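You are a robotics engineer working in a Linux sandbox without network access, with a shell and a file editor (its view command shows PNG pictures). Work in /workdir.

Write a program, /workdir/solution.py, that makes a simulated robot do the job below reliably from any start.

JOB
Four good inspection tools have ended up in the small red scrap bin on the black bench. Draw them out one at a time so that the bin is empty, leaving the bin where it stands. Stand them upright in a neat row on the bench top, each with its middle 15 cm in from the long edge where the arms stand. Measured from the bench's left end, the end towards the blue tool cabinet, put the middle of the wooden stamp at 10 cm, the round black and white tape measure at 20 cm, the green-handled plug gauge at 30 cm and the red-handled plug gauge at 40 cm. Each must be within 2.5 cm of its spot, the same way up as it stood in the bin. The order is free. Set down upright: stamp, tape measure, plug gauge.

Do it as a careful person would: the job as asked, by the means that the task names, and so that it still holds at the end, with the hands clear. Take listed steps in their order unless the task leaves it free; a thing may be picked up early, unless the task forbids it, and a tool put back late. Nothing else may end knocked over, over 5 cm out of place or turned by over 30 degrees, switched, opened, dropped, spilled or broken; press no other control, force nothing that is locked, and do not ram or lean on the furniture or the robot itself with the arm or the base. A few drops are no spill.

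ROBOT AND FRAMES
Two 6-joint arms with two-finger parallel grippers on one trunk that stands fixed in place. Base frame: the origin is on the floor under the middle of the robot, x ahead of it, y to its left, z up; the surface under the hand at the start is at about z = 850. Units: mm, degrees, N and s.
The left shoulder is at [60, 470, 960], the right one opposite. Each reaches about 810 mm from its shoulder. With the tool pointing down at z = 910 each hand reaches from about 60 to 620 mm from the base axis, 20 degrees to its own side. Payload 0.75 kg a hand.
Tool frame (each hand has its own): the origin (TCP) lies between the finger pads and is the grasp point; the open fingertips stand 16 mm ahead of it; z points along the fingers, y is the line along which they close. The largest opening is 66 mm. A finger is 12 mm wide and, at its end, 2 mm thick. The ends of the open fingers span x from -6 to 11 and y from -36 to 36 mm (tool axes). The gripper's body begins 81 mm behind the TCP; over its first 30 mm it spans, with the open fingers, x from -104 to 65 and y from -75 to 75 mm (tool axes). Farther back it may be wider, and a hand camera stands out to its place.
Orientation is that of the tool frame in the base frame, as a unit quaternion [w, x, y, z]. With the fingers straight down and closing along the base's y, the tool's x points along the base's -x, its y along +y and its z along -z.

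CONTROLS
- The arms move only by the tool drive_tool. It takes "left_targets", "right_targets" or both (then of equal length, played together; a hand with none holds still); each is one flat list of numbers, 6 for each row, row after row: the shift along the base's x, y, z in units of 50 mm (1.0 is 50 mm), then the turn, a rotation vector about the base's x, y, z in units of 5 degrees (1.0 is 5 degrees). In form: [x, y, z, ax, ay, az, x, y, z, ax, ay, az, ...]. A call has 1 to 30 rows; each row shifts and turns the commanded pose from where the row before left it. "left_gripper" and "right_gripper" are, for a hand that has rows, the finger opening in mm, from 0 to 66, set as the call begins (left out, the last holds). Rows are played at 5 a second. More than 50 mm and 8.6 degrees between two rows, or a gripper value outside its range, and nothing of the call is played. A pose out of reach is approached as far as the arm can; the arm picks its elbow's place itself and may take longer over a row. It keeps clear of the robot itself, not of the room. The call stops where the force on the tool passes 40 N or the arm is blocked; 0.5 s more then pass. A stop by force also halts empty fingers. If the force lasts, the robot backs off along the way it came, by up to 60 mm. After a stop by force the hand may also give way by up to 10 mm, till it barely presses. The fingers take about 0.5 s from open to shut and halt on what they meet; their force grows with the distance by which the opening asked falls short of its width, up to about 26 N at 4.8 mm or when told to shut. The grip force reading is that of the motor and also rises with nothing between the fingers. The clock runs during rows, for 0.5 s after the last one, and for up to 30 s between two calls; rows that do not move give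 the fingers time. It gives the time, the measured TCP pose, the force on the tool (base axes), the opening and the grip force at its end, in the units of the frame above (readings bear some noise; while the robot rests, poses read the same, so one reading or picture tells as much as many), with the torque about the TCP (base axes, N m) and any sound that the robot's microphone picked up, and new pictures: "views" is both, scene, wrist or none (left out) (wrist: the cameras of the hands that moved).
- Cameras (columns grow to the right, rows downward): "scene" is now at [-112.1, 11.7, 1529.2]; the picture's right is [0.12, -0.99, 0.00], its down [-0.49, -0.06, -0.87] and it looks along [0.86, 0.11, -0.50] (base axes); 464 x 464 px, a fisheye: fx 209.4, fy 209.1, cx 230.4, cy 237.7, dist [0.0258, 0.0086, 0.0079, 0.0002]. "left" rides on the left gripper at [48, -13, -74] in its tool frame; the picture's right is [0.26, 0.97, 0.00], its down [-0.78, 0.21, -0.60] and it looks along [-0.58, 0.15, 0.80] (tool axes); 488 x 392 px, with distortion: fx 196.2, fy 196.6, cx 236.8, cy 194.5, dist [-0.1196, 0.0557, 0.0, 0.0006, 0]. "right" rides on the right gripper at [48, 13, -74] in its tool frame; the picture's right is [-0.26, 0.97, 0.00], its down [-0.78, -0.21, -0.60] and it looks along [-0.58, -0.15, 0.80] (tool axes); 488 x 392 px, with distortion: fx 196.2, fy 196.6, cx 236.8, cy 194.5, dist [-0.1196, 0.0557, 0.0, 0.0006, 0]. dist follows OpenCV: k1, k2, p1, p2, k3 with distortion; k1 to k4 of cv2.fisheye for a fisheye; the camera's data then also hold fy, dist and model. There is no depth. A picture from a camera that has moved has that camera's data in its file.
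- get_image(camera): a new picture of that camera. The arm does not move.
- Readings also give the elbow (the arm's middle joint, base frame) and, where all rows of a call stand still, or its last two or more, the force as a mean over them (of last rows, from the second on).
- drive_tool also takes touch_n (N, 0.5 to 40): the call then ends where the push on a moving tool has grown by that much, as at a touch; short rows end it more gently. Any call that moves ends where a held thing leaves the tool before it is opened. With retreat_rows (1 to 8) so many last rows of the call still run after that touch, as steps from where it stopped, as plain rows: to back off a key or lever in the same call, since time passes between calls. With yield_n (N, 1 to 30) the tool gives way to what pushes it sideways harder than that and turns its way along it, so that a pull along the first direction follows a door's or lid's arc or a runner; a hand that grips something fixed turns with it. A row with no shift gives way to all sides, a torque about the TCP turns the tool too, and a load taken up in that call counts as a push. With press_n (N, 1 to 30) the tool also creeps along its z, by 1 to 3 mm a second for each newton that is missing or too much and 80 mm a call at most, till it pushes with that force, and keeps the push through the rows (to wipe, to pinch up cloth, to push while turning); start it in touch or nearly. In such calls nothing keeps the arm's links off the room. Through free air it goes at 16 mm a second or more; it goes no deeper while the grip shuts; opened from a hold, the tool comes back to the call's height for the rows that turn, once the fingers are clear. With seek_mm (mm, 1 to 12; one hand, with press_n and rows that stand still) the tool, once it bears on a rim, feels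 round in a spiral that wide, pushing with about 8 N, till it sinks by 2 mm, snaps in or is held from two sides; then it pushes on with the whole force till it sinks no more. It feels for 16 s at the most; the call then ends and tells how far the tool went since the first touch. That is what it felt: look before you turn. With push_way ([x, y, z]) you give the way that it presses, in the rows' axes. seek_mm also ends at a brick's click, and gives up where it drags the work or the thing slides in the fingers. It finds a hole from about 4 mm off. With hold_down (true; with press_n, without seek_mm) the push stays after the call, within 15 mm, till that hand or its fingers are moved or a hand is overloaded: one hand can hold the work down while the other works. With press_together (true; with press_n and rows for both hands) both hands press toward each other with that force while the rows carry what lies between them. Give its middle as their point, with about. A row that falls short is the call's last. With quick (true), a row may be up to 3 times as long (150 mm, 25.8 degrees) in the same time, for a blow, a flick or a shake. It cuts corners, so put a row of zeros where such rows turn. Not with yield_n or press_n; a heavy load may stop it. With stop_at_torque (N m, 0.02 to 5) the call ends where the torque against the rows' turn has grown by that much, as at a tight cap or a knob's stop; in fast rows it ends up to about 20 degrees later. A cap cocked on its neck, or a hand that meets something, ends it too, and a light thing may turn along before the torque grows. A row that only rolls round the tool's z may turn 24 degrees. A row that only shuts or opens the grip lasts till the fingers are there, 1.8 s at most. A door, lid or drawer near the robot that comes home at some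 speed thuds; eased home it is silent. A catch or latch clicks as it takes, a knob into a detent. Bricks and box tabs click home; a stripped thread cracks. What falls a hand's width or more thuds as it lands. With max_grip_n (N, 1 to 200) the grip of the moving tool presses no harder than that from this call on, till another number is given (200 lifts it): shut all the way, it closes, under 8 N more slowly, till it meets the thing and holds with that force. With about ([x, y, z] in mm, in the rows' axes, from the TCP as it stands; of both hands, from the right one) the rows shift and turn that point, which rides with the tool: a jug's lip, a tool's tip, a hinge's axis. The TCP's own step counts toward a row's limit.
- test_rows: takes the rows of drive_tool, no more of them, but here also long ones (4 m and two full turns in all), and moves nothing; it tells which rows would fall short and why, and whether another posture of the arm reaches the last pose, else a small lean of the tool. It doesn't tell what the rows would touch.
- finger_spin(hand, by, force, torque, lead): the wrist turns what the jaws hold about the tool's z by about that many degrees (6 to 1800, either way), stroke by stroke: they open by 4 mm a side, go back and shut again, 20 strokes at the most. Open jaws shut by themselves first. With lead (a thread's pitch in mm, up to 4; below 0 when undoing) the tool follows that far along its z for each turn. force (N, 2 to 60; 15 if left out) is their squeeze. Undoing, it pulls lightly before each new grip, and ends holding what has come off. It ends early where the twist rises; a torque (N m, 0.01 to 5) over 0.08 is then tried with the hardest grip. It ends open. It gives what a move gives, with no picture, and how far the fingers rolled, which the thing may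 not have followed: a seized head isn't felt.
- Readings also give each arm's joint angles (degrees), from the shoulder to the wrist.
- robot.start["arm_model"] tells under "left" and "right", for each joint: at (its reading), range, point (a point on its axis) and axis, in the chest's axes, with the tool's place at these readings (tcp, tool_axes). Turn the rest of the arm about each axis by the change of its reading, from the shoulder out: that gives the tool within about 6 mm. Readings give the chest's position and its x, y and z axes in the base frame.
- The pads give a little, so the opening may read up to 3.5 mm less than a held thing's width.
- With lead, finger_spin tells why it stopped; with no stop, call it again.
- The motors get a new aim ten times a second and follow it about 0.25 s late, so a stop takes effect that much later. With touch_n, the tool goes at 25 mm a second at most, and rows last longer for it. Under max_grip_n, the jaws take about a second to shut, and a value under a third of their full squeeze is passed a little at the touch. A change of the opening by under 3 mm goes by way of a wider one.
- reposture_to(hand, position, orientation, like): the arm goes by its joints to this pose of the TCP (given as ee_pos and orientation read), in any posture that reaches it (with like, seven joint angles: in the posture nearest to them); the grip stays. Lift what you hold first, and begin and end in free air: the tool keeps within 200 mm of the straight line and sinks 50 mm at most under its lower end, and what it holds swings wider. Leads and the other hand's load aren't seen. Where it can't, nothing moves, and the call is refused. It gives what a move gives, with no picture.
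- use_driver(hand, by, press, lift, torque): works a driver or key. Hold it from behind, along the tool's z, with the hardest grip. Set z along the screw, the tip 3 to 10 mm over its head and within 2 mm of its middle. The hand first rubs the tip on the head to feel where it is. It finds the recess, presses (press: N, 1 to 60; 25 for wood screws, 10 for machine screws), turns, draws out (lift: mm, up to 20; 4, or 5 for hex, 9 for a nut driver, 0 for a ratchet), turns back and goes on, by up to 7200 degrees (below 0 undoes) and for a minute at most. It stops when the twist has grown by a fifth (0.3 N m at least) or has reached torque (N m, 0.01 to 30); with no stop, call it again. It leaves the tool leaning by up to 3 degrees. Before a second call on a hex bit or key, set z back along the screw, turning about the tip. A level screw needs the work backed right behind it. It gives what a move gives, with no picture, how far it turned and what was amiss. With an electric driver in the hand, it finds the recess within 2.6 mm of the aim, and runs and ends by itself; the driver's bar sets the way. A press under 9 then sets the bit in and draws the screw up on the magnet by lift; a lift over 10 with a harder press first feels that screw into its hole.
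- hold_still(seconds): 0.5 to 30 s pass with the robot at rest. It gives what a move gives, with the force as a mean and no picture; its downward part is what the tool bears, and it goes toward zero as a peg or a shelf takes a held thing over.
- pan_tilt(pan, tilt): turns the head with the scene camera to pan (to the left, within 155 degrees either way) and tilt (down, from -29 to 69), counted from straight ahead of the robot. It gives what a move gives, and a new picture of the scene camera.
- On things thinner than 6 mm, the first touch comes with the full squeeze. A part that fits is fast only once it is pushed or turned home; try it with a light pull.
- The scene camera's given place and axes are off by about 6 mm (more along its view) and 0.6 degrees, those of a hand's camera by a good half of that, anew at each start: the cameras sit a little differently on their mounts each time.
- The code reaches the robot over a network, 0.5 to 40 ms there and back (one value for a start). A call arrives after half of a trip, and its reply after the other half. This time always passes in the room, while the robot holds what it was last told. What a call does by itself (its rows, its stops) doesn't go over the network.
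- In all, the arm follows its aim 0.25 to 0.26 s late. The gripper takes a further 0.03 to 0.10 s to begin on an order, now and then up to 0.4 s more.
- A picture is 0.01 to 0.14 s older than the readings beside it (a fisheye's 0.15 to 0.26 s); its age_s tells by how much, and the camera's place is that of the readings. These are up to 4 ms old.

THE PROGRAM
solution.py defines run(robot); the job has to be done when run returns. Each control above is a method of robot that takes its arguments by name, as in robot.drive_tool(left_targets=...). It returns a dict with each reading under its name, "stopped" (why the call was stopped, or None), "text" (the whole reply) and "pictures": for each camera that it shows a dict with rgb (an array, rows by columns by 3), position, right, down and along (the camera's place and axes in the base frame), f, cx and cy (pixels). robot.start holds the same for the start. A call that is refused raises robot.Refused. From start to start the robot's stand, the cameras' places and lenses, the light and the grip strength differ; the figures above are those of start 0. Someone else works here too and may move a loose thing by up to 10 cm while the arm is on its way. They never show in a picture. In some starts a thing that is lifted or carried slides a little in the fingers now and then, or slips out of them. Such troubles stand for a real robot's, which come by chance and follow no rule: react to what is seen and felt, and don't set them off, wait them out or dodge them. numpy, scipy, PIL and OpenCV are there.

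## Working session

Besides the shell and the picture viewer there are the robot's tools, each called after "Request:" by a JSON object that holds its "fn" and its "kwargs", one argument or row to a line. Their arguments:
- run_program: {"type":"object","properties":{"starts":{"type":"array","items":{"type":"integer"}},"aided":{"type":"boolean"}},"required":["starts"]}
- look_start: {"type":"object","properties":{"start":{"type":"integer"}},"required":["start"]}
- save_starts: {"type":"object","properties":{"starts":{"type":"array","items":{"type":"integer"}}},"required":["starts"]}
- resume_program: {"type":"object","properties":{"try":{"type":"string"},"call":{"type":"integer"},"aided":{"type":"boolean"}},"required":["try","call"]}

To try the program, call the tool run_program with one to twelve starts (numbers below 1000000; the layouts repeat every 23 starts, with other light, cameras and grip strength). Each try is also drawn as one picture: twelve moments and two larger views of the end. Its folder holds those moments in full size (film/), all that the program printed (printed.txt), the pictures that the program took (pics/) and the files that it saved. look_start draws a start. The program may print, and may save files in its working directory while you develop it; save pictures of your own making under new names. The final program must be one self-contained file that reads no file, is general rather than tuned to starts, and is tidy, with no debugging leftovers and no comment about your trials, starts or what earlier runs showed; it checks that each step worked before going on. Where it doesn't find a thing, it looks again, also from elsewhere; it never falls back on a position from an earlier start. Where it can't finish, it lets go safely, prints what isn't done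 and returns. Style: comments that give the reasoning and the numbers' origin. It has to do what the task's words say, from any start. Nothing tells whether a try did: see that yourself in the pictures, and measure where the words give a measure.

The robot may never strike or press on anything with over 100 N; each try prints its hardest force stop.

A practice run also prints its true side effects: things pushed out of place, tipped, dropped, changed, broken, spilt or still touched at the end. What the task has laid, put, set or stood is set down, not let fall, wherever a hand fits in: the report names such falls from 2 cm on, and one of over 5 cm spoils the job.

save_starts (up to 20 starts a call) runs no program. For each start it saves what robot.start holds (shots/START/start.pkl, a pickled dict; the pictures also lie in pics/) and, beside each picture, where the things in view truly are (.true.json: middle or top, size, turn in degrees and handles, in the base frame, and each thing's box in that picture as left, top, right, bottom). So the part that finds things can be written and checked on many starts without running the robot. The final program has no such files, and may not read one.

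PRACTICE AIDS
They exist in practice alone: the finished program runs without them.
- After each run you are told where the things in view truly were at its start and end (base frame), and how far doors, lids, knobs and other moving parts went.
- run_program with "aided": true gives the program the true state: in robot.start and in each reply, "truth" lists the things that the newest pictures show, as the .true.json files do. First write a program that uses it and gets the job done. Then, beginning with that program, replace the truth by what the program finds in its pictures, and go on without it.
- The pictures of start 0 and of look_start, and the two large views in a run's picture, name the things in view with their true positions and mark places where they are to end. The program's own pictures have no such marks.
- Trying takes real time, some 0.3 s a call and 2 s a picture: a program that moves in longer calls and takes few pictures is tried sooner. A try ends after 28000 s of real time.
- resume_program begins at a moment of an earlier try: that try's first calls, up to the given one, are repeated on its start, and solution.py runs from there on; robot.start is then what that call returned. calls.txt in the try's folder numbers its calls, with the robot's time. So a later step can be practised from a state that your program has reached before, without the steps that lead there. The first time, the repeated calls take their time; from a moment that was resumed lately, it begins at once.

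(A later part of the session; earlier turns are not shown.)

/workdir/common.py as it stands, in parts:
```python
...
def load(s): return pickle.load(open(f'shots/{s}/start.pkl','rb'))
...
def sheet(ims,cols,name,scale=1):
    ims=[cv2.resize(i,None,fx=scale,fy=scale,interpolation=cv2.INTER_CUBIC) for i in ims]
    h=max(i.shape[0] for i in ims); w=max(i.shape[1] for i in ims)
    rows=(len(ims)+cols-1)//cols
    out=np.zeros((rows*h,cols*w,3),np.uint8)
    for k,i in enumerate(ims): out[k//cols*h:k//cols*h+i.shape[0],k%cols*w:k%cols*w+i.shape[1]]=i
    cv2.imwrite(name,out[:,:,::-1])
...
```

```bash
cd /workdir && ls && cat src/10_base.py src/20_arm.py
```

```text
cal.py
common.py
head.py
pics
proto_job.py
recorder.py
runs
sfm.py
shots
solution.py
src
start0
t1.py
t2.py
t3.py
t4.py
t5.py
t6.py
v
import itertools
from collections import namedtuple

import cv2
import numpy as np
from scipy import ndimage, optimize
from scipy.spatial.transform import Rotation

# ---------------------------------------------------------------------------------------------
# Geometry. A pose is a 4 x 4 matrix in the base frame; lengths are in mm, angles in degrees.
# ---------------------------------------------------------------------------------------------

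X, Y, Z = np.eye(3)
FINGERS_DOWN = np.diag([-1.0, 1.0, -1.0, 1.0])


def unit(v):
    return v / np.maximum(np.linalg.norm(v, axis=-1, keepdims=True), 1e-9)


def shift(by):
    pose = np.eye(4)
    pose[:3, 3] = by
    return pose


def turn(by, about=(0, 0, 0)):
    """The turn by a rotation vector about a point."""
    pose = np.eye(4)
    pose[:3, :3] = cv2.Rodrigues(np.radians(np.asarray(by, float)))[0]
    pose[:3, 3] = about - pose[:3, :3] @ about
    return pose


def inverse(pose):
    return np.linalg.inv(pose)


def apply(pose, points):
    return np.asarray(points, float) @ pose[:3, :3].T + pose[:3, 3]


def difference(start, end):
    """The shift and the rotation vector (base axes) that lead from one pose to another."""
    rotation = Rotation.from_matrix(end[:3, :3] @ start[:3, :3].T)
    return end[:3, 3] - start[:3, 3], np.degrees(rotation.as_rotvec())


def moved(pose, by, turned=(0, 0, 0)):
    return shift(by) @ turn(turned, pose[:3, 3]) @ pose


def between(start, end, step_mm, step_deg):
    """Poses on the straight way from start (left out) to end, at most one step apart."""
    way, angle = difference(start, end)
    count = int(max(np.linalg.norm(way) / step_mm, np.linalg.norm(angle) / step_deg)) + 1
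    return [moved(start, way * k / count, angle * k / count) for k in range(1, count + 1)]


def standing(place, yaw=0.0):
    return shift(place) @ turn(Z * yaw)


def hand_pose(place, yaw, lean=0.0):
    """Fingers down, the hand camera facing the compass way yaw, the fingertips swung that way
    by lean. The line along which the fingers close stays level."""
    return standing(place, yaw) @ turn(-Y * lean) @ FINGERS_DOWN


def heading(v):
    return np.degrees(np.arctan2(v[1], v[0]))


def angle_between(a, b):
    return np.degrees(np.arccos(np.clip(unit(a) @ unit(b), -1, 1)))


def wrap(angle, period=360):
    return (angle + period / 2) % period - period / 2


def grid(*axes):
    return np.array(list(itertools.product(*axes)), float)


# ---------------------------------------------------------------------------------------------
# The arms
# ---------------------------------------------------------------------------------------------


class Trouble(Exception):
    """A step has not worked; the message says which."""


class Link:
    """The robot together with its latest readings."""

    def __init__(self, robot):
        self.robot, self.reply = robot, robot.start

    def call(self, control, **arguments):
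        try:
            self.reply = {**self.reply, **getattr(self.robot, control)(**arguments)}
        except self.robot.Refused as refusal:
            raise Trouble(f"{control} was refused: {refusal}") from refusal
        return self.reply


class Arm:
    """One arm, driven in true poses: its readings are corrected by the errors found for it."""

    # The errors, with their usual sizes: the zero of each joint (degrees), the sag of each joint
    # (degrees for 100 mm of lever of the hand's weight), the camera's shift and its turn.
    ERROR_SIZES = np.array([1.2, 0.5, 0.4, 2.5, 2.5, 2.5, 0.001, 0.04, 0.1, 0.15, 0.15, 0.001,
                            3.5, 3.5, 3.5, 0.3, 0.3, 0.3])
    # Shoulder to wrist is 606 mm stretched; near that, friction reads as nearly 40 N of force.
    SPAN = 592.0
    WRIST_BEND = 122.0  # the joint ends at 126

    def __init__(self, link, name):
        self.link, self.name = link, name
        self.side = 1 if name == "left" else -1
        model = link.reply["arm_model"][name]
        shoulder, elbow, wrist = (np.array(model["point"][k]) for k in (1, 3, 5))
        self.shoulder = shoulder + np.round(link.reply["chest position"])
        self.upper, self.fore = np.linalg.norm([elbow - shoulder, wrist - elbow], axis=1)
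        self.hand = np.linalg.norm(model["tcp"] - wrist)
        self.errors = np.zeros(len(self.ERROR_SIZES))
        self.command = self.reading

    @property
    def reading(self):
        pose = shift(self.link.reply[self.name + "_ee_pos"])
        quaternion = self.link.reply[self.name + "_orientation"]
        pose[:3, :3] = Rotation.from_quat(np.roll(quaternion, -1)).as_matrix()
        return pose

    @property
    def pose(self):
        return self.correction(self.joints(self.reading), self.errors) @ self.reading

    @property
    def gap(self):
        return self.link.reply[self.name + "_finger_gap"]

    def bend(self, pose):
        """Where elbow and wrist are for a pose, with the elbow up, and the elbow's axis."""
        wrist = pose[:3, 3] - self.hand * pose[:3, 2]
        out = wrist - self.shoulder
        span = min(np.linalg.norm(out), self.upper + self.fore - 0.1)
        along = (span ** 2 + self.upper ** 2 - self.fore ** 2) / (2 * span)
        out = unit(out)
        up = unit(Z - out[2] * out)
        elbow = self.shoulder + along * out + np.sqrt(max(self.upper ** 2 - along ** 2, 0)) * up
        return elbow, wrist, unit(np.array([-out[1], out[0], 0]))

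    def spare_reach(self, pose):
        """How much nearer than its limits a pose is (mm; a degree at the wrist counts as 4)."""
        elbow, wrist, _ = self.bend(pose)
        return min(self.SPAN - np.linalg.norm(wrist - self.shoulder),
                   4 * (self.WRIST_BEND - angle_between(wrist - elbow, pose[:3, 2])))

    def joints(self, pose):
        """Each joint's axis, a point on it, and the lever of the hand's weight about it."""
        elbow, wrist, level = self.bend(pose)
        forearm, fingers = unit(wrist - elbow), pose[:3, 2]
        axes = np.array([Z, level, level, forearm, unit(np.cross(forearm, fingers)), fingers])
        points = np.array([self.shoulder, self.shoulder, elbow, wrist, wrist, wrist])
        weight = apply(pose, [-10, 0, -110])  # the middle of the gripper's body
        return axes, points, np.sum(np.cross(weight - points, -Z) * axes, axis=1) / 100

    @staticmethod
    def correction(joints, errors):
        """The motion that takes the hand from where it is read to where it truly is."""
        axes, points, levers = joints
        motion = np.eye(4)
        for axis, point, angle in zip(axes, points, errors[:6] + errors[6:12] * levers):
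            motion = motion @ turn(axis * angle, point)
        return motion

    def reading_for(self, pose):
        return inverse(self.correction(self.joints(pose), self.errors)) @ pose

    def drive(self, commands, gap=None, look=False):
        """Plays one row for each commanded pose. False if the arm was stopped on the way."""
        for first in range(0, len(commands), 30):
            rows = []
            for command in commands[first:first + 30]:
                way, angle = difference(self.command, command)
                rows += [*way / 50, *angle / 5]
                self.command = command
            arguments = {self.name + "_targets": [round(float(v), 5) for v in rows]}
            if gap is not None and first == 0:
                arguments[self.name + "_gripper"] = float(gap)
            if look and first + 30 >= len(commands):
                arguments["views"] = "wrist"
            reply = self.link.call("drive_tool", **arguments)
            if reply["stopped"] or "out of reach" in reply["text"]:
                self.command = self.reading  # the robot has cut its command back to about here
            if reply["stopped"]:
                return False
        return True

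    def follow(self, poses, step=25.0, gap=None, look=False):
        """Goes through true poses in straight lines, step mm a row."""
        commands = [self.command]
        for pose in poses:
            commands += between(commands[-1], self.reading_for(pose), step, min(8.0, step / 2))
        # A picture is older than the readings beside it, so the arm has to be at rest for it.
        return self.drive(commands[1:] + commands[-1:] * (2 * look), gap, look)

    def nudge(self, by, turned=(0, 0, 0), step=8.0):
        """Moves on from where the hand is, keeping the lag between command and hand."""
        return self.drive(between(self.command, moved(self.command, by, turned), step, 3.0))

    def settle(self, target, within=(2.0, 1.5, 2.5), tries=6):
        """Takes out the lag that friction leaves. within: mm along the tool's axes."""
        for _ in range(tries):
            way, angle = difference(self.pose, target)
            if np.all(abs(way @ target[:3, :3]) < within) and np.linalg.norm(angle) < 2.0:
                return True
            if not self.nudge(0.9 * way, 0.7 * angle):
                break
        return False

    def set_gap(self, gap, rows=3, look=False):
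        return self.drive([self.command] * rows, gap, look)
```

```bash
cd /workdir && cat src/30_view.py src/50_plan.py
```

```text
# ---------------------------------------------------------------------------------------------
# Pictures, and the calibration of the arms from them
# ---------------------------------------------------------------------------------------------


class View:
    """A picture with its camera's pose (x right, y down, z along the view)."""

    def __init__(self, picture, arm=None):
        self.rgb, self.arm = np.asarray(picture["rgb"]), arm
        self.fisheye = picture["model"] == "fisheye"
        self.dist = np.array(picture["dist"], float)
        self.lens = np.array([[picture["f"], 0, picture["cx"]],
                              [0, picture["fy"], picture["cy"]], [0, 0, 1]])
        self.pose = shift(picture["position"])
        self.pose[:3, :3] = np.transpose([picture[k] for k in ("right", "down", "along")])
        if arm:
            self.reading, self.gap = arm.reading, arm.gap
            self.joints = arm.joints(self.reading)
            self.mount = inverse(self.reading) @ self.pose
            self.correct(arm.errors)

    def correct(self, errors):
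        self.hand = Arm.correction(self.joints, errors) @ self.reading
        self.pose = self.hand @ shift(errors[12:15]) @ self.mount @ turn(errors[15:18])

    def rays(self, pixels):
        """Unit directions of pixels, in the camera's axes."""
        pixels = np.asarray(pixels, float).reshape(-1, 1, 2)
        if self.fisheye:
            flat = cv2.fisheye.undistortPoints(pixels, self.lens, self.dist)
        else:
            flat = cv2.undistortPointsIter(pixels, self.lens, self.dist, None, None, (3, 50, 1e-6))
        return unit(np.c_[flat[:, 0], np.ones(len(flat))])

    def project(self, points):
        """The pixels of points (any shape, last axis 3), and which of them are in the picture."""
        x, y, z = np.moveaxis((points - self.pose[:3, 3]) @ self.pose[:3, :3], -1, 0)
        off = np.hypot(x, y) + 1e-9
        ahead = z > 0.3 * off
        if self.fisheye:
            angle = np.arctan2(off, z)
            scale = angle * np.polyval([*self.dist[::-1], 1], angle ** 2) / off
            u, v = x * scale, y * scale
        else:
            k1, k2, p1, p2, k3 = self.dist
            x, y = np.array([x, y]) / np.maximum(z, 0.3 * off)
            r2 = x * x + y * y
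            scale = 1 + r2 * (k1 + r2 * (k2 + r2 * k3)) + 2 * (p1 * y + p2 * x)
            u, v = x * scale + p2 * r2, y * scale + p1 * r2
        u, v = self.lens[0, 0] * u + self.lens[0, 2], self.lens[1, 1] * v + self.lens[1, 2]
        rows, columns = self.rgb.shape[:2]
        return np.stack([u, v], -1), ahead & (u > 0) & (u < columns - 1) & (v > 0) & (v < rows - 1)


def features(view):
    """SIFT points of a view: pixels, rays and descriptors."""
    # The square root brings out the scratches on the black bench.
    grey = np.sqrt(cv2.cvtColor(view.rgb, cv2.COLOR_RGB2GRAY) * 255.0).astype(np.uint8)
    sift = cv2.SIFT_create(1200, 3, 0.012, 12, 1.4, enable_precise_upscale=True)
    points, looks = sift.detectAndCompute(grey, None)
    pixels = np.array([point.pt for point in points])
    return pixels, view.rays(pixels), unit(np.sqrt(looks))


def matched_rays(first, second):
    """The rays of those points that two views share and that fit one camera motion."""
    (pixels_a, rays_a, looks_a), (pixels_b, rays_b, looks_b) = first, second
    unlike = 1 - looks_a @ looks_b.T
    mate = unlike.argmin(axis=1)
    best, next_best = np.partition(unlike, 1, axis=1)[:, :2].T
    good = (unlike.argmin(axis=0)[mate] == np.arange(len(mate))) & (best < 0.64 * next_best)
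    good &= np.linalg.norm(pixels_a - pixels_b[mate], axis=1) > 3  # what stands still is a finger
    a, b = rays_a[good], rays_b[mate[good]]
    if len(a) >= 12:
        fits = cv2.findEssentialMat(a[:, :2] / a[:, 2:], b[:, :2] / b[:, 2:], np.eye(3),
                                    cv2.RANSAC, 0.99, 0.008, 200)[1]  # 0.008 is 1.5 px
        if fits is not None and fits.sum() >= 12:
            return a[fits[:, 0] > 0], b[fits[:, 0] > 0]
    return a[:0], b[:0]


def calibrate(arms, views):
    """Finds the errors of both arms: those with which the two rays to each point that two views
    share meet. Returns the points where they meet."""
    found = [features(view) for view in views]
    pairs = list(itertools.combinations(range(len(views)), 2))
    matches = [matched_rays(found[i], found[j]) for i, j in pairs]
    first, second = np.repeat(pairs, [len(a) for a, _ in matches], axis=0).T
    rays_a, rays_b = (np.vstack(rays) for rays in zip(*matches))

    def sight_lines(scaled):
        for arm, errors in zip(arms, scaled.reshape(len(arms), -1)):
            arm.errors = errors * Arm.ERROR_SIZES
        for view in views:
            view.correct(view.arm.errors)
        poses = np.array([view.pose for view in views])
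        return (poses[first, :3, 3], np.einsum("nij,nj->ni", poses[first, :3, :3], rays_a),
                poses[second, :3, 3], np.einsum("nij,nj->ni", poses[second, :3, :3], rays_b))

    def misses(scaled):
        """By how many pixels each two rays miss one another."""
        from_a, a, from_b, b = sight_lines(scaled)
        across_a, across_b = np.cross(from_a - from_b, a), np.cross(from_a - from_b, b)
        size = np.sqrt(np.sum(across_a ** 2 + across_b ** 2, axis=1)) + 1e-9
        return views[0].lens[0, 0] * np.sum(across_a * b, axis=1) / size

    # Gauss-Newton steps. Each error is drawn to zero by its usual size, and false matches lose
    # their weight as the allowed miss shrinks to the half pixel that good matches have.
    scaled = np.zeros(len(arms) * len(Arm.ERROR_SIZES))
    each = np.eye(len(scaled))
    for allowed in (10, 8, 5, 3, 2, 1.5, 1, 0.7, 0.5, 0.5, 0.5, 0.5):
        miss = misses(scaled)
        slopes = np.array([(misses(scaled + 1e-3 * one) - miss) / 1e-3 for one in each])
        weighted = slopes / (allowed ** 2 + miss ** 2)
        scaled -= np.linalg.solve(weighted @ slopes.T + each, weighted @ miss + scaled)

    good = abs(misses(scaled)) < 1
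    from_a, a, from_b, b = (part[good] for part in sight_lines(scaled))
    normal = np.cross(a, b)
    spread = np.sum(normal ** 2, axis=1) + 1e-12
    depth = np.sum(np.cross(from_b - from_a, b) * normal, axis=1) / spread
    return (from_a + a * depth[:, None])[spread > 0.03]  # rays under 10 degrees apart: no depth


# ---------------------------------------------------------------------------------------------
# Room for the hand
# ---------------------------------------------------------------------------------------------

# A finger's outline as the hand cameras show it: tool z, lowest and highest tool x, thickness.
FINGER = np.array([[-81, -22, 30, 42], [-60, -20, 28, 28], [-42, -16, 24, 27],
                   [-20, -11, 14, 18], [16, -4, 8, 3]], float)


def finger_points(gap, sides=(-1, 1)):
    points = []
    for z in np.linspace(-81, 16, 17):
        low, high, thick = (np.interp(z, FINGER[:, 0], column) for column in FINGER.T[1:])
        across = np.outer(sides, [gap / 2, gap / 2 + thick]).ravel()
        points.append(grid(np.linspace(low, high, 3), across, [z]))
    return np.vstack(points)


# The face of the gripper's body, and its sides a little farther back.
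BODY_POINTS = np.vstack([grid(np.linspace(-104, 65, 15), np.linspace(-75, 75, 14), [-81]),
                         grid(np.linspace(-104, 65, 8), np.linspace(-75, 75, 7), [-111])])


def clearance(points, solids):
    """The least distance from points to solids, which are pairs of a pose and its boxes."""
    least = np.inf
    for pose, boxes in solids:
        own = ((points - pose[:3, 3]) @ pose[:3, :3])[:, None]
        beyond = np.maximum(boxes[:, :3] - own, own - boxes[:, 3:])
        distance = np.linalg.norm(np.maximum(beyond, 0), axis=2) + np.minimum(beyond.max(axis=2), 0)
        least = min(least, distance.min())
    return least
```

```bash
cd /workdir && cat proto_job.py recorder.py common.py t6.py
```

```text
SURVEY={'right':[((300,-330,1100),0,-15),((370,-170,1090),0,-15),((330,-130,1070),-35,0),((420,-130,1070),20,20),((390,-170,1070),60,0),((350,-150,1080),100,-15),((400,-200,1080),95,20),((350,-60,1070),45,15),((300,-400,1100),25,0)],
 'left':[((300,380,1100),0,-18),((400,270,1100),0,-18),((380,250,1060),40,0),((420,180,1060),-20,20),((380,200,1070),-60,0),((360,220,1080),-100,-18),((380,150,1070),-95,20),((350,60,1070),-45,15),((300,400,1100),-25,0)]}
GRIP={'rubber stamp':(58,33),'tape measure':(55,32),'green plug gauge':(94,16),'red plug gauge':(94,16)}
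def job(robot):
    link=Link(robot); A={n:Arm(link,n) for n in('right','left')}; views=[]
    def look(a): return View(link.reply['pictures'][a.name],a)
    link.call('pan_tilt',pan=0,tilt=55)
    A['left'].follow([hand_pose(*SURVEY['left'][0])])
    for n,a in A.items():
        for s in SURVEY[n]:
            a.follow([hand_pose(*s)],35,look=True); views.append(look(a))
    pts=calibrate(list(A.values()),views)
    def tr(name,cam):
        for c in (cam,'scene'):
            for t in link.call('get_image',camera=c)['truth']:
                if t['name']==name: return t
    def say(tag,name,a):
        t=tr(name,a.name)
        robot.note(tag,name[:5],a.name[0],a.pose[:3,3].round(1),a.gap,t and (t['centre'],t['yaw'],t['tilt'],t['foot_top_z'],apply(inverse(a.pose),t['centre']).round()),link.reply[a.name+'_wrist_force'])
        return t
    edge=tr('scrap tray','scene')['centre'][0]-130
    def move(name,a,yaw,lean,dest,yaw2,inbin):
        h,w=GRIP[name]
        if name=='tape measure' and not inbin: h=44
        t=say('see',name,a)
        for k in range(3):
            P=np.r_[t['centre'][:2],t['foot_top_z'][0]+h]
            G=hand_pose(P,yaw,lean); H=moved(G,Z*((1012 if inbin else 995)-P[2]))
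            a.follow([moved(H,Z*25),H] if k==0 else [H],gap=w+20 if inbin else w+30)
            a.settle(H,(3,3,8),2)
            t2=say('hover',name,a)
            if np.linalg.norm(np.subtract(t2['centre'],t['centre']))<3: break
            t=t2; robot.note('MOVED')
        if t['tilt']>20: robot.note('FALLEN'); return False
        a.nudge(G[:3,3]+Z*20-a.pose[:3,3]); a.settle(moved(G,Z*15),(2,1.5,10),2); a.settle(G)
        say('at',name,a)
        a.set_gap(0,4); say('shut',name,a)
        a.nudge(Z*30); say('lift',name,a)
        D=hand_pose([*dest,850+h],yaw2,lean)
        if inbin:
            U=moved(G,Z*148); a.follow([U],15); say('up',name,a)
            O=hand_pose([min(dest[0],400),-35,U[2,3]],yaw2,lean)
            while a.spare_reach(O)<0: O=moved(O,[0,0,0],-2*a.bend(O)[2])
            a.follow([O],20); say('out',name,a)
            a.follow([moved(D,Z*90),moved(D,Z*30)],15)
        else:
            a.follow([moved(G,Z*30),hand_pose([P[0],dest[1],850+h+25],yaw2,lean),moved(D,Z*25)],20)
        a.settle(moved(D,Z*14),(2,2,6),4); say('over',name,a)
        zs=[a.pose[2,3]]
        for k in range(12):
            a.nudge(-Z*4); zs.append(a.pose[2,3])
            if len(zs)>2 and zs[-3]-zs[-1]<1 and link.reply[a.name+'_wrist_force'][2]>5: break
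        a.nudge(Z*7)
        say('down',name,a)
        a.set_gap(w+24); say('open',name,a)
        a.follow([moved(D,Z*(1005-D[2,3]))],12); say('clear',name,a)
        a.follow([moved(D,[-30,a.side*30,1040-D[2,3]]),hand_pose([300,a.side*330,1070],-a.side*40)],35)
        return True
    R,L=A['right'],A['left']; st=(min(edge+65,350),0)
    move('green plug gauge',R,30,20,st,45,True) and move('green plug gauge',L,-75,20,(edge+150,100),-50,False)
    move('red plug gauge',R,30,22,(edge+150,0),50,True)
    move('rubber stamp',R,45,0,st,45,True) and move('rubber stamp',L,-50,10,(edge+150,300),-50,False)
    move('tape measure',R,90,0,st,90,True) and move('tape measure',L,-90,10,(edge+150,200),-90,False)
    link.call('get_image',camera='scene')


class Recorder:
    def __init__(self, robot):
        self.robot, self.start, self.Refused = robot, robot.start, robot.Refused
        self.log = [("start", {}, robot.start)]
        self.notes = open("notes.txt", "w")
    def note(self, *a):
        print(len(self.log) - 1, *a, file=self.notes, flush=True)
    def __getattr__(self, name):
        def call(**kw):
            r = getattr(self.robot, name)(**kw)
            self.log.append((name, kw, r))
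            odd = {k: v for k, v in r.items() if k not in self.start and "allow a turn" not in k and "mean force" not in k and k != "taken"}
            if r["stopped"] or odd: self.note("!!", r["stopped"], odd)
            return r
        return call

_job = globals().get("job") or run
def run(robot):
    import pickle, traceback, time
    np.set_printoptions(suppress=True, precision=1, linewidth=200)
    rec = Recorder(robot); globals()["note"] = rec.note
    globals()["print"] = lambda *a, **k: __import__("builtins").print(*a, **k) if k else (rec.note("PRINT", *a), __import__("builtins").print(*a))
    try: _job(rec)
    except Exception: rec.note(traceback.format_exc()); raise
    finally: rec.note("cpu", time.process_time()); pickle.dump(rec.log, open("log.pkl", "wb"))
import pickle, json, numpy as np, cv2
def load(s): return pickle.load(open(f'shots/{s}/start.pkl','rb'))
def truth(s):
    T={}
    for c in ('scene','left','right'):
        for t in json.load(open(f'shots/{s}/pics/000_{c}.true.json'))['things']: T.setdefault(t['name'],t)
    return T
def sheet(ims,cols,name,scale=1):
    ims=[cv2.resize(i,None,fx=scale,fy=scale,interpolation=cv2.INTER_CUBIC) for i in ims]
    h=max(i.shape[0] for i in ims); w=max(i.shape[1] for i in ims)
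    rows=(len(ims)+cols-1)//cols
    out=np.zeros((rows*h,cols*w,3),np.uint8)
    for k,i in enumerate(ims): out[k//cols*h:k//cols*h+i.shape[0],k%cols*w:k%cols*w+i.shape[1]]=i
    cv2.imwrite(name,out[:,:,::-1])
from scipy.spatial.transform import Rotation as Rot
from scipy.optimize import least_squares
np.set_printoptions(precision=2,suppress=True,linewidth=200)
def camR(p): 
    M=np.c_[p['right'],p['down'],p['along']]; u,_,v=np.linalg.svd(M); return u@v
def proj(p,X,R=None,t=None):
    R=camR(p) if R is None else R; t=p['position'] if t is None else t
    c=(np.asarray(X,float)-t)@R; d=p['dist']
    if p['model']=='fisheye':
        r=np.hypot(c[...,0],c[...,1])+1e-9; th=np.arctan2(r,c[...,2]); k=th*(1+d[0]*th**2+d[1]*th**4+d[2]*th**6+d[3]*th**8)/r
        x,y=c[...,0]*k,c[...,1]*k
    else:
        a,b=c[...,0]/c[...,2],c[...,1]/c[...,2]; r2=a*a+b*b; k=1+d[0]*r2+d[1]*r2*r2
        x=a*k+2*d[2]*a*b+d[3]*(r2+2*a*a); y=b*k+d[2]*(r2+2*b*b)+2*d[3]*a*b
    return np.stack([p['f']*x+p['cx'],p['fy']*y+p['cy']],-1)
def hpose(r,h):
    q=r[h+'_orientation']; return np.array(r[h+'_ee_pos'],float),Rot.from_quat(list(q[1:])+[q[0]]).as_matrix()
def rays(p,uv):
    uv=np.asarray(uv,float).reshape(-1,1,2); K=np.array([[p['f'],0,p['cx']],[0,p['fy'],p['cy']],[0,0,1]])
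    if p['model']=='fisheye': n=cv2.fisheye.undistortPoints(uv,K,np.array(p['dist'],float))
    else: n=cv2.undistortPointsIter(uv,K,np.array(p['dist'],float),None,None,(3,50,1e-6))
    v=np.c_[n[:,0],np.ones(len(n))]; return v/np.linalg.norm(v,axis=1)[:,None]
import pickle,sys,re,numpy as np
np.set_printoptions(suppress=True,precision=0)
for s in sys.argv[2:]:
    L=pickle.load(open(f'runs/{sys.argv[1]}_start{s}/log.pkl','rb')); N=open(f'runs/{sys.argv[1]}_start{s}/notes.txt').read().splitlines()
    tag={int(l.split()[0]):' '.join(l.split()[1:3]) for l in N}
    last=None;o=[]
    for i,(n,kw,r) in enumerate(L):
        for t in r.get('truth',[]):
            if t['name']=='scrap tray':
                if last is not None and t['centre']!=last: o.append(f"{tag.get(i)} {np.subtract(t['centre'],last)}")
                last=t['centre']
    print(s,'bin:',o[:4])
    for l in N:
        m=re.search(r'array\((\[.*?\])\)',l)
        if not m: continue
        v=np.array(eval(m.group(1))); k=l.split()[1]
        if k in('lift','up','out','over','down') and abs(v-v0).max()>2: print('     slide',l[:22],v-v0)
        v0=v
```

```bash
cd /workdir && ls runs runs/008_start2 runs/008_start2/film v | head -120; head -40 runs/008_start2/notes.txt; cat t4.py
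```

```text
runs:
003_start0
004_start0
005_start0
005_start1
005_start2
005_start3
005_start4
005_start5
006_start0
007_start0
008_start1
008_start10
008_start11
008_start12
008_start2
008_start3
008_start4
008_start5
008_start6
008_start7
008_start8
008_start9

runs/008_start2:
calls.txt
film
film.png
log.pkl
notes.txt
pics
printed.txt
solution.py

runs/008_start2/film:
00_0s.png
01_15s.png
02_34s.png
03_62s.png
04_80s.png
05_100s.png
06_121s.png
07_145s.png
08_173s.png
09_211s.png
10_247s.png
11_272s.png

v:
a.png
b.png
c.png
22 see green r [ 308.7 -391.1 1102.9] 66.0 ([440.0, -140.0, 911.0], -90.0, 0, [854.0, 969.0], array([-205.,  174.,  212.])) [5.0, 1.0, -1.0]
24 hover green r [ 438.9 -142.2 1018.4] 36.0 ([440.0, -140.0, 911.0], -90.0, 0, [854.0, 969.0], array([ 36.,  -0., 101.])) [1.8, 1.7, 6.9]
28 at green r [ 440.4 -140.4  949.5] 36.0 ([440.0, -140.0, 911.0], -90.0, 0, [854.0, 969.0], array([13.,  0., 36.])) [3.4, 2.1, 5.5]
30 shut green r [ 440.1 -140.1  949.2] 14.9 ([440.0, -140.0, 911.0], -90.0, 0, [854.0, 969.0], array([13., -0., 36.])) [-1.3, 0.2, 5.5]
32 lift green r [ 437.8 -141.4  960.4] 14.9 ([437.0, -143.0, 923.0], -90.0, 2, [865.0, 981.0], array([13., -1., 35.])) [-6.1, -4.4, -9.0]
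34 up green r [ 442.3 -139.1 1077.2] 14.9 ([441.0, -141.0, 1040.0], -89.0, 2, [982.0, 1098.0], array([13., -1., 35.])) [-1.3, -1.3, -11.0]
36 out green r [ 315.1  -37.8 1092.6] 14.9 ([315.0, -36.0, 1052.0], -75.0, 1, [994.0, 1110.0], array([12.,  1., 39.])) [-8.6, -16.9, -13.1]
39 over green r [314.9  -0.2 960. ] 14.9 ([315.0, 3.0, 919.0], -75.0, 1, [862.0, 977.0], array([12.,  2., 39.])) [1.7, 3.4, 5.2]
46 down green r [315.    1.2 948.1] 14.9 ([314.0, 4.0, 908.0], -75.0, 2, [850.0, 966.0], array([13.,  2., 38.])) [-2.1, -4.9, 2.4]
48 open green r [313.7  -0.9 944.6] 39.9 ([313.0, 3.0, 907.0], -75.0, 0, [850.0, 965.0], array([10.,  3., 36.])) [-1.0, -1.4, 2.5]
50 clear green r [312.8  -2.  985.4] 39.9 ([313.0, 3.0, 907.0], -75.0, 0, [850.0, 965.0], array([21.,  4., 76.])) [-0.7, -0.1, -8.9]
52 see green l [ 303.4  403.7 1103.3] 66.0 ([313.0, 3.0, 907.0], -75.0, 0, [850.0, 965.0], array([-163., -368.,  193.])) [2.4, -1.3, 1.1]
54 hover green l [ 314.2    4.8 1000. ] 45.9 ([313.0, 3.0, 907.0], -75.0, 0, [850.0, 965.0], array([31., -0., 88.])) [3.7, -2.5, 5.8]
58 at green l [312.6   2.2 946.1] 45.9 ([313.0, 3.0, 907.0], -75.0, 0, [850.0, 965.0], array([14.,  1., 37.])) [2.1, -2.5, 6.4]
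60 shut green l [312.2   2.5 943.8] 15.2 ([302.0, 1.0, 908.0], -76.0, 1, [850.0, 965.0], array([ 13., -10.,  33.])) [-0.4, 2.2, 5.5]
62 lift green l [311.1   4.6 956.6] 15.2 ([301.0, 4.0, 920.0], -76.0, 2, [862.0, 979.0], array([ 13., -10.,  34.])) [-3.6, 8.3, -8.4]
65 over green l [399.  101.2 960.8] 15.2 ([389.0, 97.0, 924.0], -51.0, 1, [866.0, 982.0], array([ 15., -10.,  34.])) [-8.9, 7.9, -1.4]
74 down green l [403.   97.3 944.2] 15.2 ([393.0, 93.0, 908.0], -51.0, 1, [850.0, 966.0], array([ 16., -10.,  33.])) [-3.7, 2.7, 2.0]
76 open green l [402.9  97.2 944.3] 40.3 ([392.0, 94.0, 907.0], -51.0, 0, [850.0, 965.0], array([ 18., -10.,  33.])) [-1.6, 2.2, -0.6]
78 clear green l [399.3 100.7 987. ] 40.3 ([392.0, 94.0, 907.0], -51.0, 0, [850.0, 965.0], array([24., -9., 76.])) [0.0, 0.6, -8.3]
80 see red p r [ 299.7 -333.  1074.4] 39.9 ([440.0, -200.0, 911.0], -90.0, 0, [854.0, 969.0], array([-195.,    9.,  162.])) [3.9, 2.7, -0.1]
82 hover red p r [ 439.6 -202.5 1019. ] 36.0 ([440.0, -200.0, 911.0], -90.0, 0, [854.0, 969.0], array([ 39.,   1., 101.])) [3.0, 0.3, 6.4]
88 at red p r [ 439.1 -200.2  947.4] 35.6 ([440.0, -212.0, 912.0], -92.0, 3, [854.0, 971.0], array([ 18., -11.,  31.])) [-4.0, 0.5, 9.9]
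90 shut red p r [ 440.  -202.5  943.2] 15.2 ([435.0, -204.0, 912.0], -90.0, 1, [854.0, 969.0], array([16.,  1., 27.])) [1.2, 2.1, 9.0]
92 lift red p r [ 435.8 -206.3  950.3] 15.2 ([430.0, -209.0, 919.0], -91.0, 2, [861.0, 977.0], array([16.,  0., 28.])) [-3.5, -3.3, -9.2]
94 up red p r [ 442.2 -200.  1077.5] 15.2 ([437.0, -203.0, 1046.0], -90.0, 1, [988.0, 1104.0], array([16., -0., 28.])) [0.1, 0.1, -10.1]
96 out red p r [ 401.6  -38.  1093.1] 15.2 ([397.0, -39.0, 1062.0], -70.0, 1, [1004.0, 1120.0], array([15.,  2., 28.])) [-14.8, -20.9, -15.9]
99 over red p r [400.9  -1.3 960.2] 15.2 ([397.0, -1.0, 929.0], -70.0, 1, [871.0, 987.0], array([14.,  3., 28.])) [2.2, 2.6, 4.5]
109 down red p r [401.1   1.  937.8] 15.2 ([397.0, 1.0, 908.0], -70.0, 0, [850.0, 965.0], array([14.,  3., 26.])) [-4.0, -7.4, 0.6]
111 open red p r [400.5  -0.5 936.9] 40.3 ([397.0, 1.0, 907.0], -70.0, 0, [850.0, 965.0], array([12.,  4., 27.])) [-4.2, -5.5, 0.6]
113 clear red p r [398.8  -2.4 981. ] 40.3 ([397.0, 1.0, 907.0], -70.0, 0, [850.0, 965.0], array([23.,  3., 70.])) [-0.8, -0.3, -8.5]
115 see rubbe r [ 303.2 -326.2 1072.2] 40.3 ([307.0, -181.0, 893.0], -92.0, 0, [854.0, 932.0], array([-97., 105., 181.])) [10.0, 6.5, 3.7]
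118 hover rubbe r [ 307.2 -180.6 1011.7] 53.1 ([307.0, -181.0, 893.0], -92.0, 0, [854.0, 932.0], array([  0.,  -0., 119.])) [0.0, -0.8, 4.6]
126 at rubbe r [ 306.9 -180.8  911. ] 52.5 ([301.0, -181.0, 893.0], -93.0, 0, [854.0, 932.0], array([ 4.,  4., 18.])) [4.3, 0.7, 14.2]
128 shut rubbe r [ 294.3 -185.5  890. ] 22.4 ([290.0, -184.0, 893.0], -91.0, 0, [854.0, 932.0], array([ 2.,  4., -3.])) [-3.1, -3.9, 4.8]
130 lift rubbe r [ 289.9 -189.3  903.7] 22.4 ([285.0, -188.0, 907.0], -91.0, 3, [866.0, 947.0], array([ 3.,  4., -3.])) [-0.5, -0.1, -9.5]
132 up rubbe r [ 307.3 -181.5 1049.7] 22.4 ([303.0, -182.0, 1053.0], -92.0, 3, [1013.0, 1094.0], array([ 3.,  3., -3.])) [-0.2, 1.2, -9.7]
134 out rubbe r [ 314.7  -39.3 1061.3] 22.4 ([312.0, -40.0, 1065.0], -92.0, 4, [1024.0, 1107.0], array([ 2.,  1., -4.])) [-12.8, -21.6, -12.2]
137 over rubbe r [315.4  -0.7 925.5] 22.4 ([313.0, 0.0, 930.0], -92.0, 4, [888.0, 971.0], array([ 1.,  2., -4.])) [2.4, 4.0, 5.3]
151 down rubbe r [316.7   0.6 885. ] 22.4 ([313.0, 0.0, 889.0], -92.0, 1, [850.0, 929.0], array([ 3.,  2., -4.])) [-2.7, -6.3, 3.1]
from cal import *
import sys
def circ(c,r,ax=2,n=40):
    a=np.linspace(0,2*np.pi,n+1); P=np.zeros((n+1,3)); P[:,(ax+1)%3]=r*np.sin(a); P[:,(ax+2)%3]=r*np.cos(a); return P+c
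def rect(c,a,b): return np.array([[a,b,0],[a,-b,0],[-a,-b,0],[-a,b,0],[a,b,0]])+c
def dens(P): P=np.array(P,float); return np.vstack([np.linspace(a,b,8) for a,b in zip(P,P[1:])])
def draw(v,th,lines,S=4,tool=()):
    R,c=campose(v,th); im=cv2.resize(v['p']['rgb'],None,fx=S,fy=S,interpolation=cv2.INTER_CUBIC); im=(255*(im/255)**0.7).astype(np.uint8)
    dR,dt=delta(v,th); lines=list(lines)+[np.array(l)@(dR@v['Rt']).T+dR@v['tcp']+dt for l in tool]
    for l in lines:
        l=dens(l); l=l[(l-c)@R[:,2]>0.4*np.linalg.norm(l-c,axis=1)]
        if len(l): cv2.polylines(im,[np.round(((proj(v['p'],l,R,c)+.5)*S-.5)*16).astype(np.int32)],False,(0,255,255),1,cv2.LINE_AA,4)
    return im
def scene(e):
    o=np.array([e,0,0]); L=[]
    for y in(-140,-200): L+=[circ([490,y,854],15),circ([490,y,884],15),circ([490,y,969],9,n=6)]
    L+=[rect([355,-170,854],16,31),rect([355,-170,872],16,31),circ([355,-170,916],16),circ([355,-170,916],16,0),circ([355,-170,916],16,1)]
    L+=[circ([404,-170,887],33,0),circ([436,-170,887],33,0),rect([430,-170,975],117.5,75),rect([430,-170,850],117.5,75)]
    L+=[[[300,-400,850],[300,0,850],[300,400,850],[600,400,850],[900,400,850]]]
    return [np.array(l)+o for l in L]
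if __name__=='__main__':
    ims=[]
    for s,i in((0,2),(0,11),(1,12),(3,15)):
        V,M,th=pickle.load(open(f'runs/005_start{s}/cal.pkl','rb')); e=truth(s)['scrap tray']['centre'][0]-430
        ims.append(draw(V[i],th[0],scene(e),3,[rect([2.5,y,16],8.5,1.5) for y in(-34.5,34.5)])[0:930,100:1100])
    sheet(ims,2,'v/a.png')
```

View /workdir/start0/pics/000_scene.png

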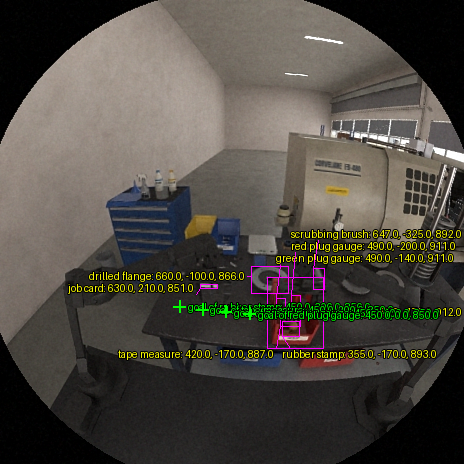

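```bash
cd /workdir && cat > t7.py <<'E'
from common import *
import sys
L=pickle.load(open(f'runs/{sys.argv[1]}/log.pkl','rb'))
ims=[]
for i in map(int,sys.argv[3:]):
    n,kw,r=L[i]
    for c,p in r['pictures'].items():
        im=(255*(p['rgb']/255)**0.7).astype(np.uint8).copy(); cv2.putText(im,f'{i} {c}',(5,15),0,0.5,(255,255,0),1); ims.append(im)
sheet(ims,int(sys.argv[2]),'v/a.png',1.0 if int(sys.argv[2])>2 else 1.5)
E
python3 t7.py 008_start2 3 24 28 82 88 118 126 128 54 58; cat runs/008_start2/calls.txt | sed -n 80,92p
```

```text
80 111.0 s get_image
81 113.5 s drive_tool
82 113.6 s get_image
83 115.5 s drive_tool
84 116.2 s drive_tool
85 117.2 s drive_tool
86 118.1 s drive_tool
87 119.0 s drive_tool
88 119.1 s get_image
89 120.6 s drive_tool
90 120.6 s get_image
91 122.0 s drive_tool
92 122.0 s get_image
```

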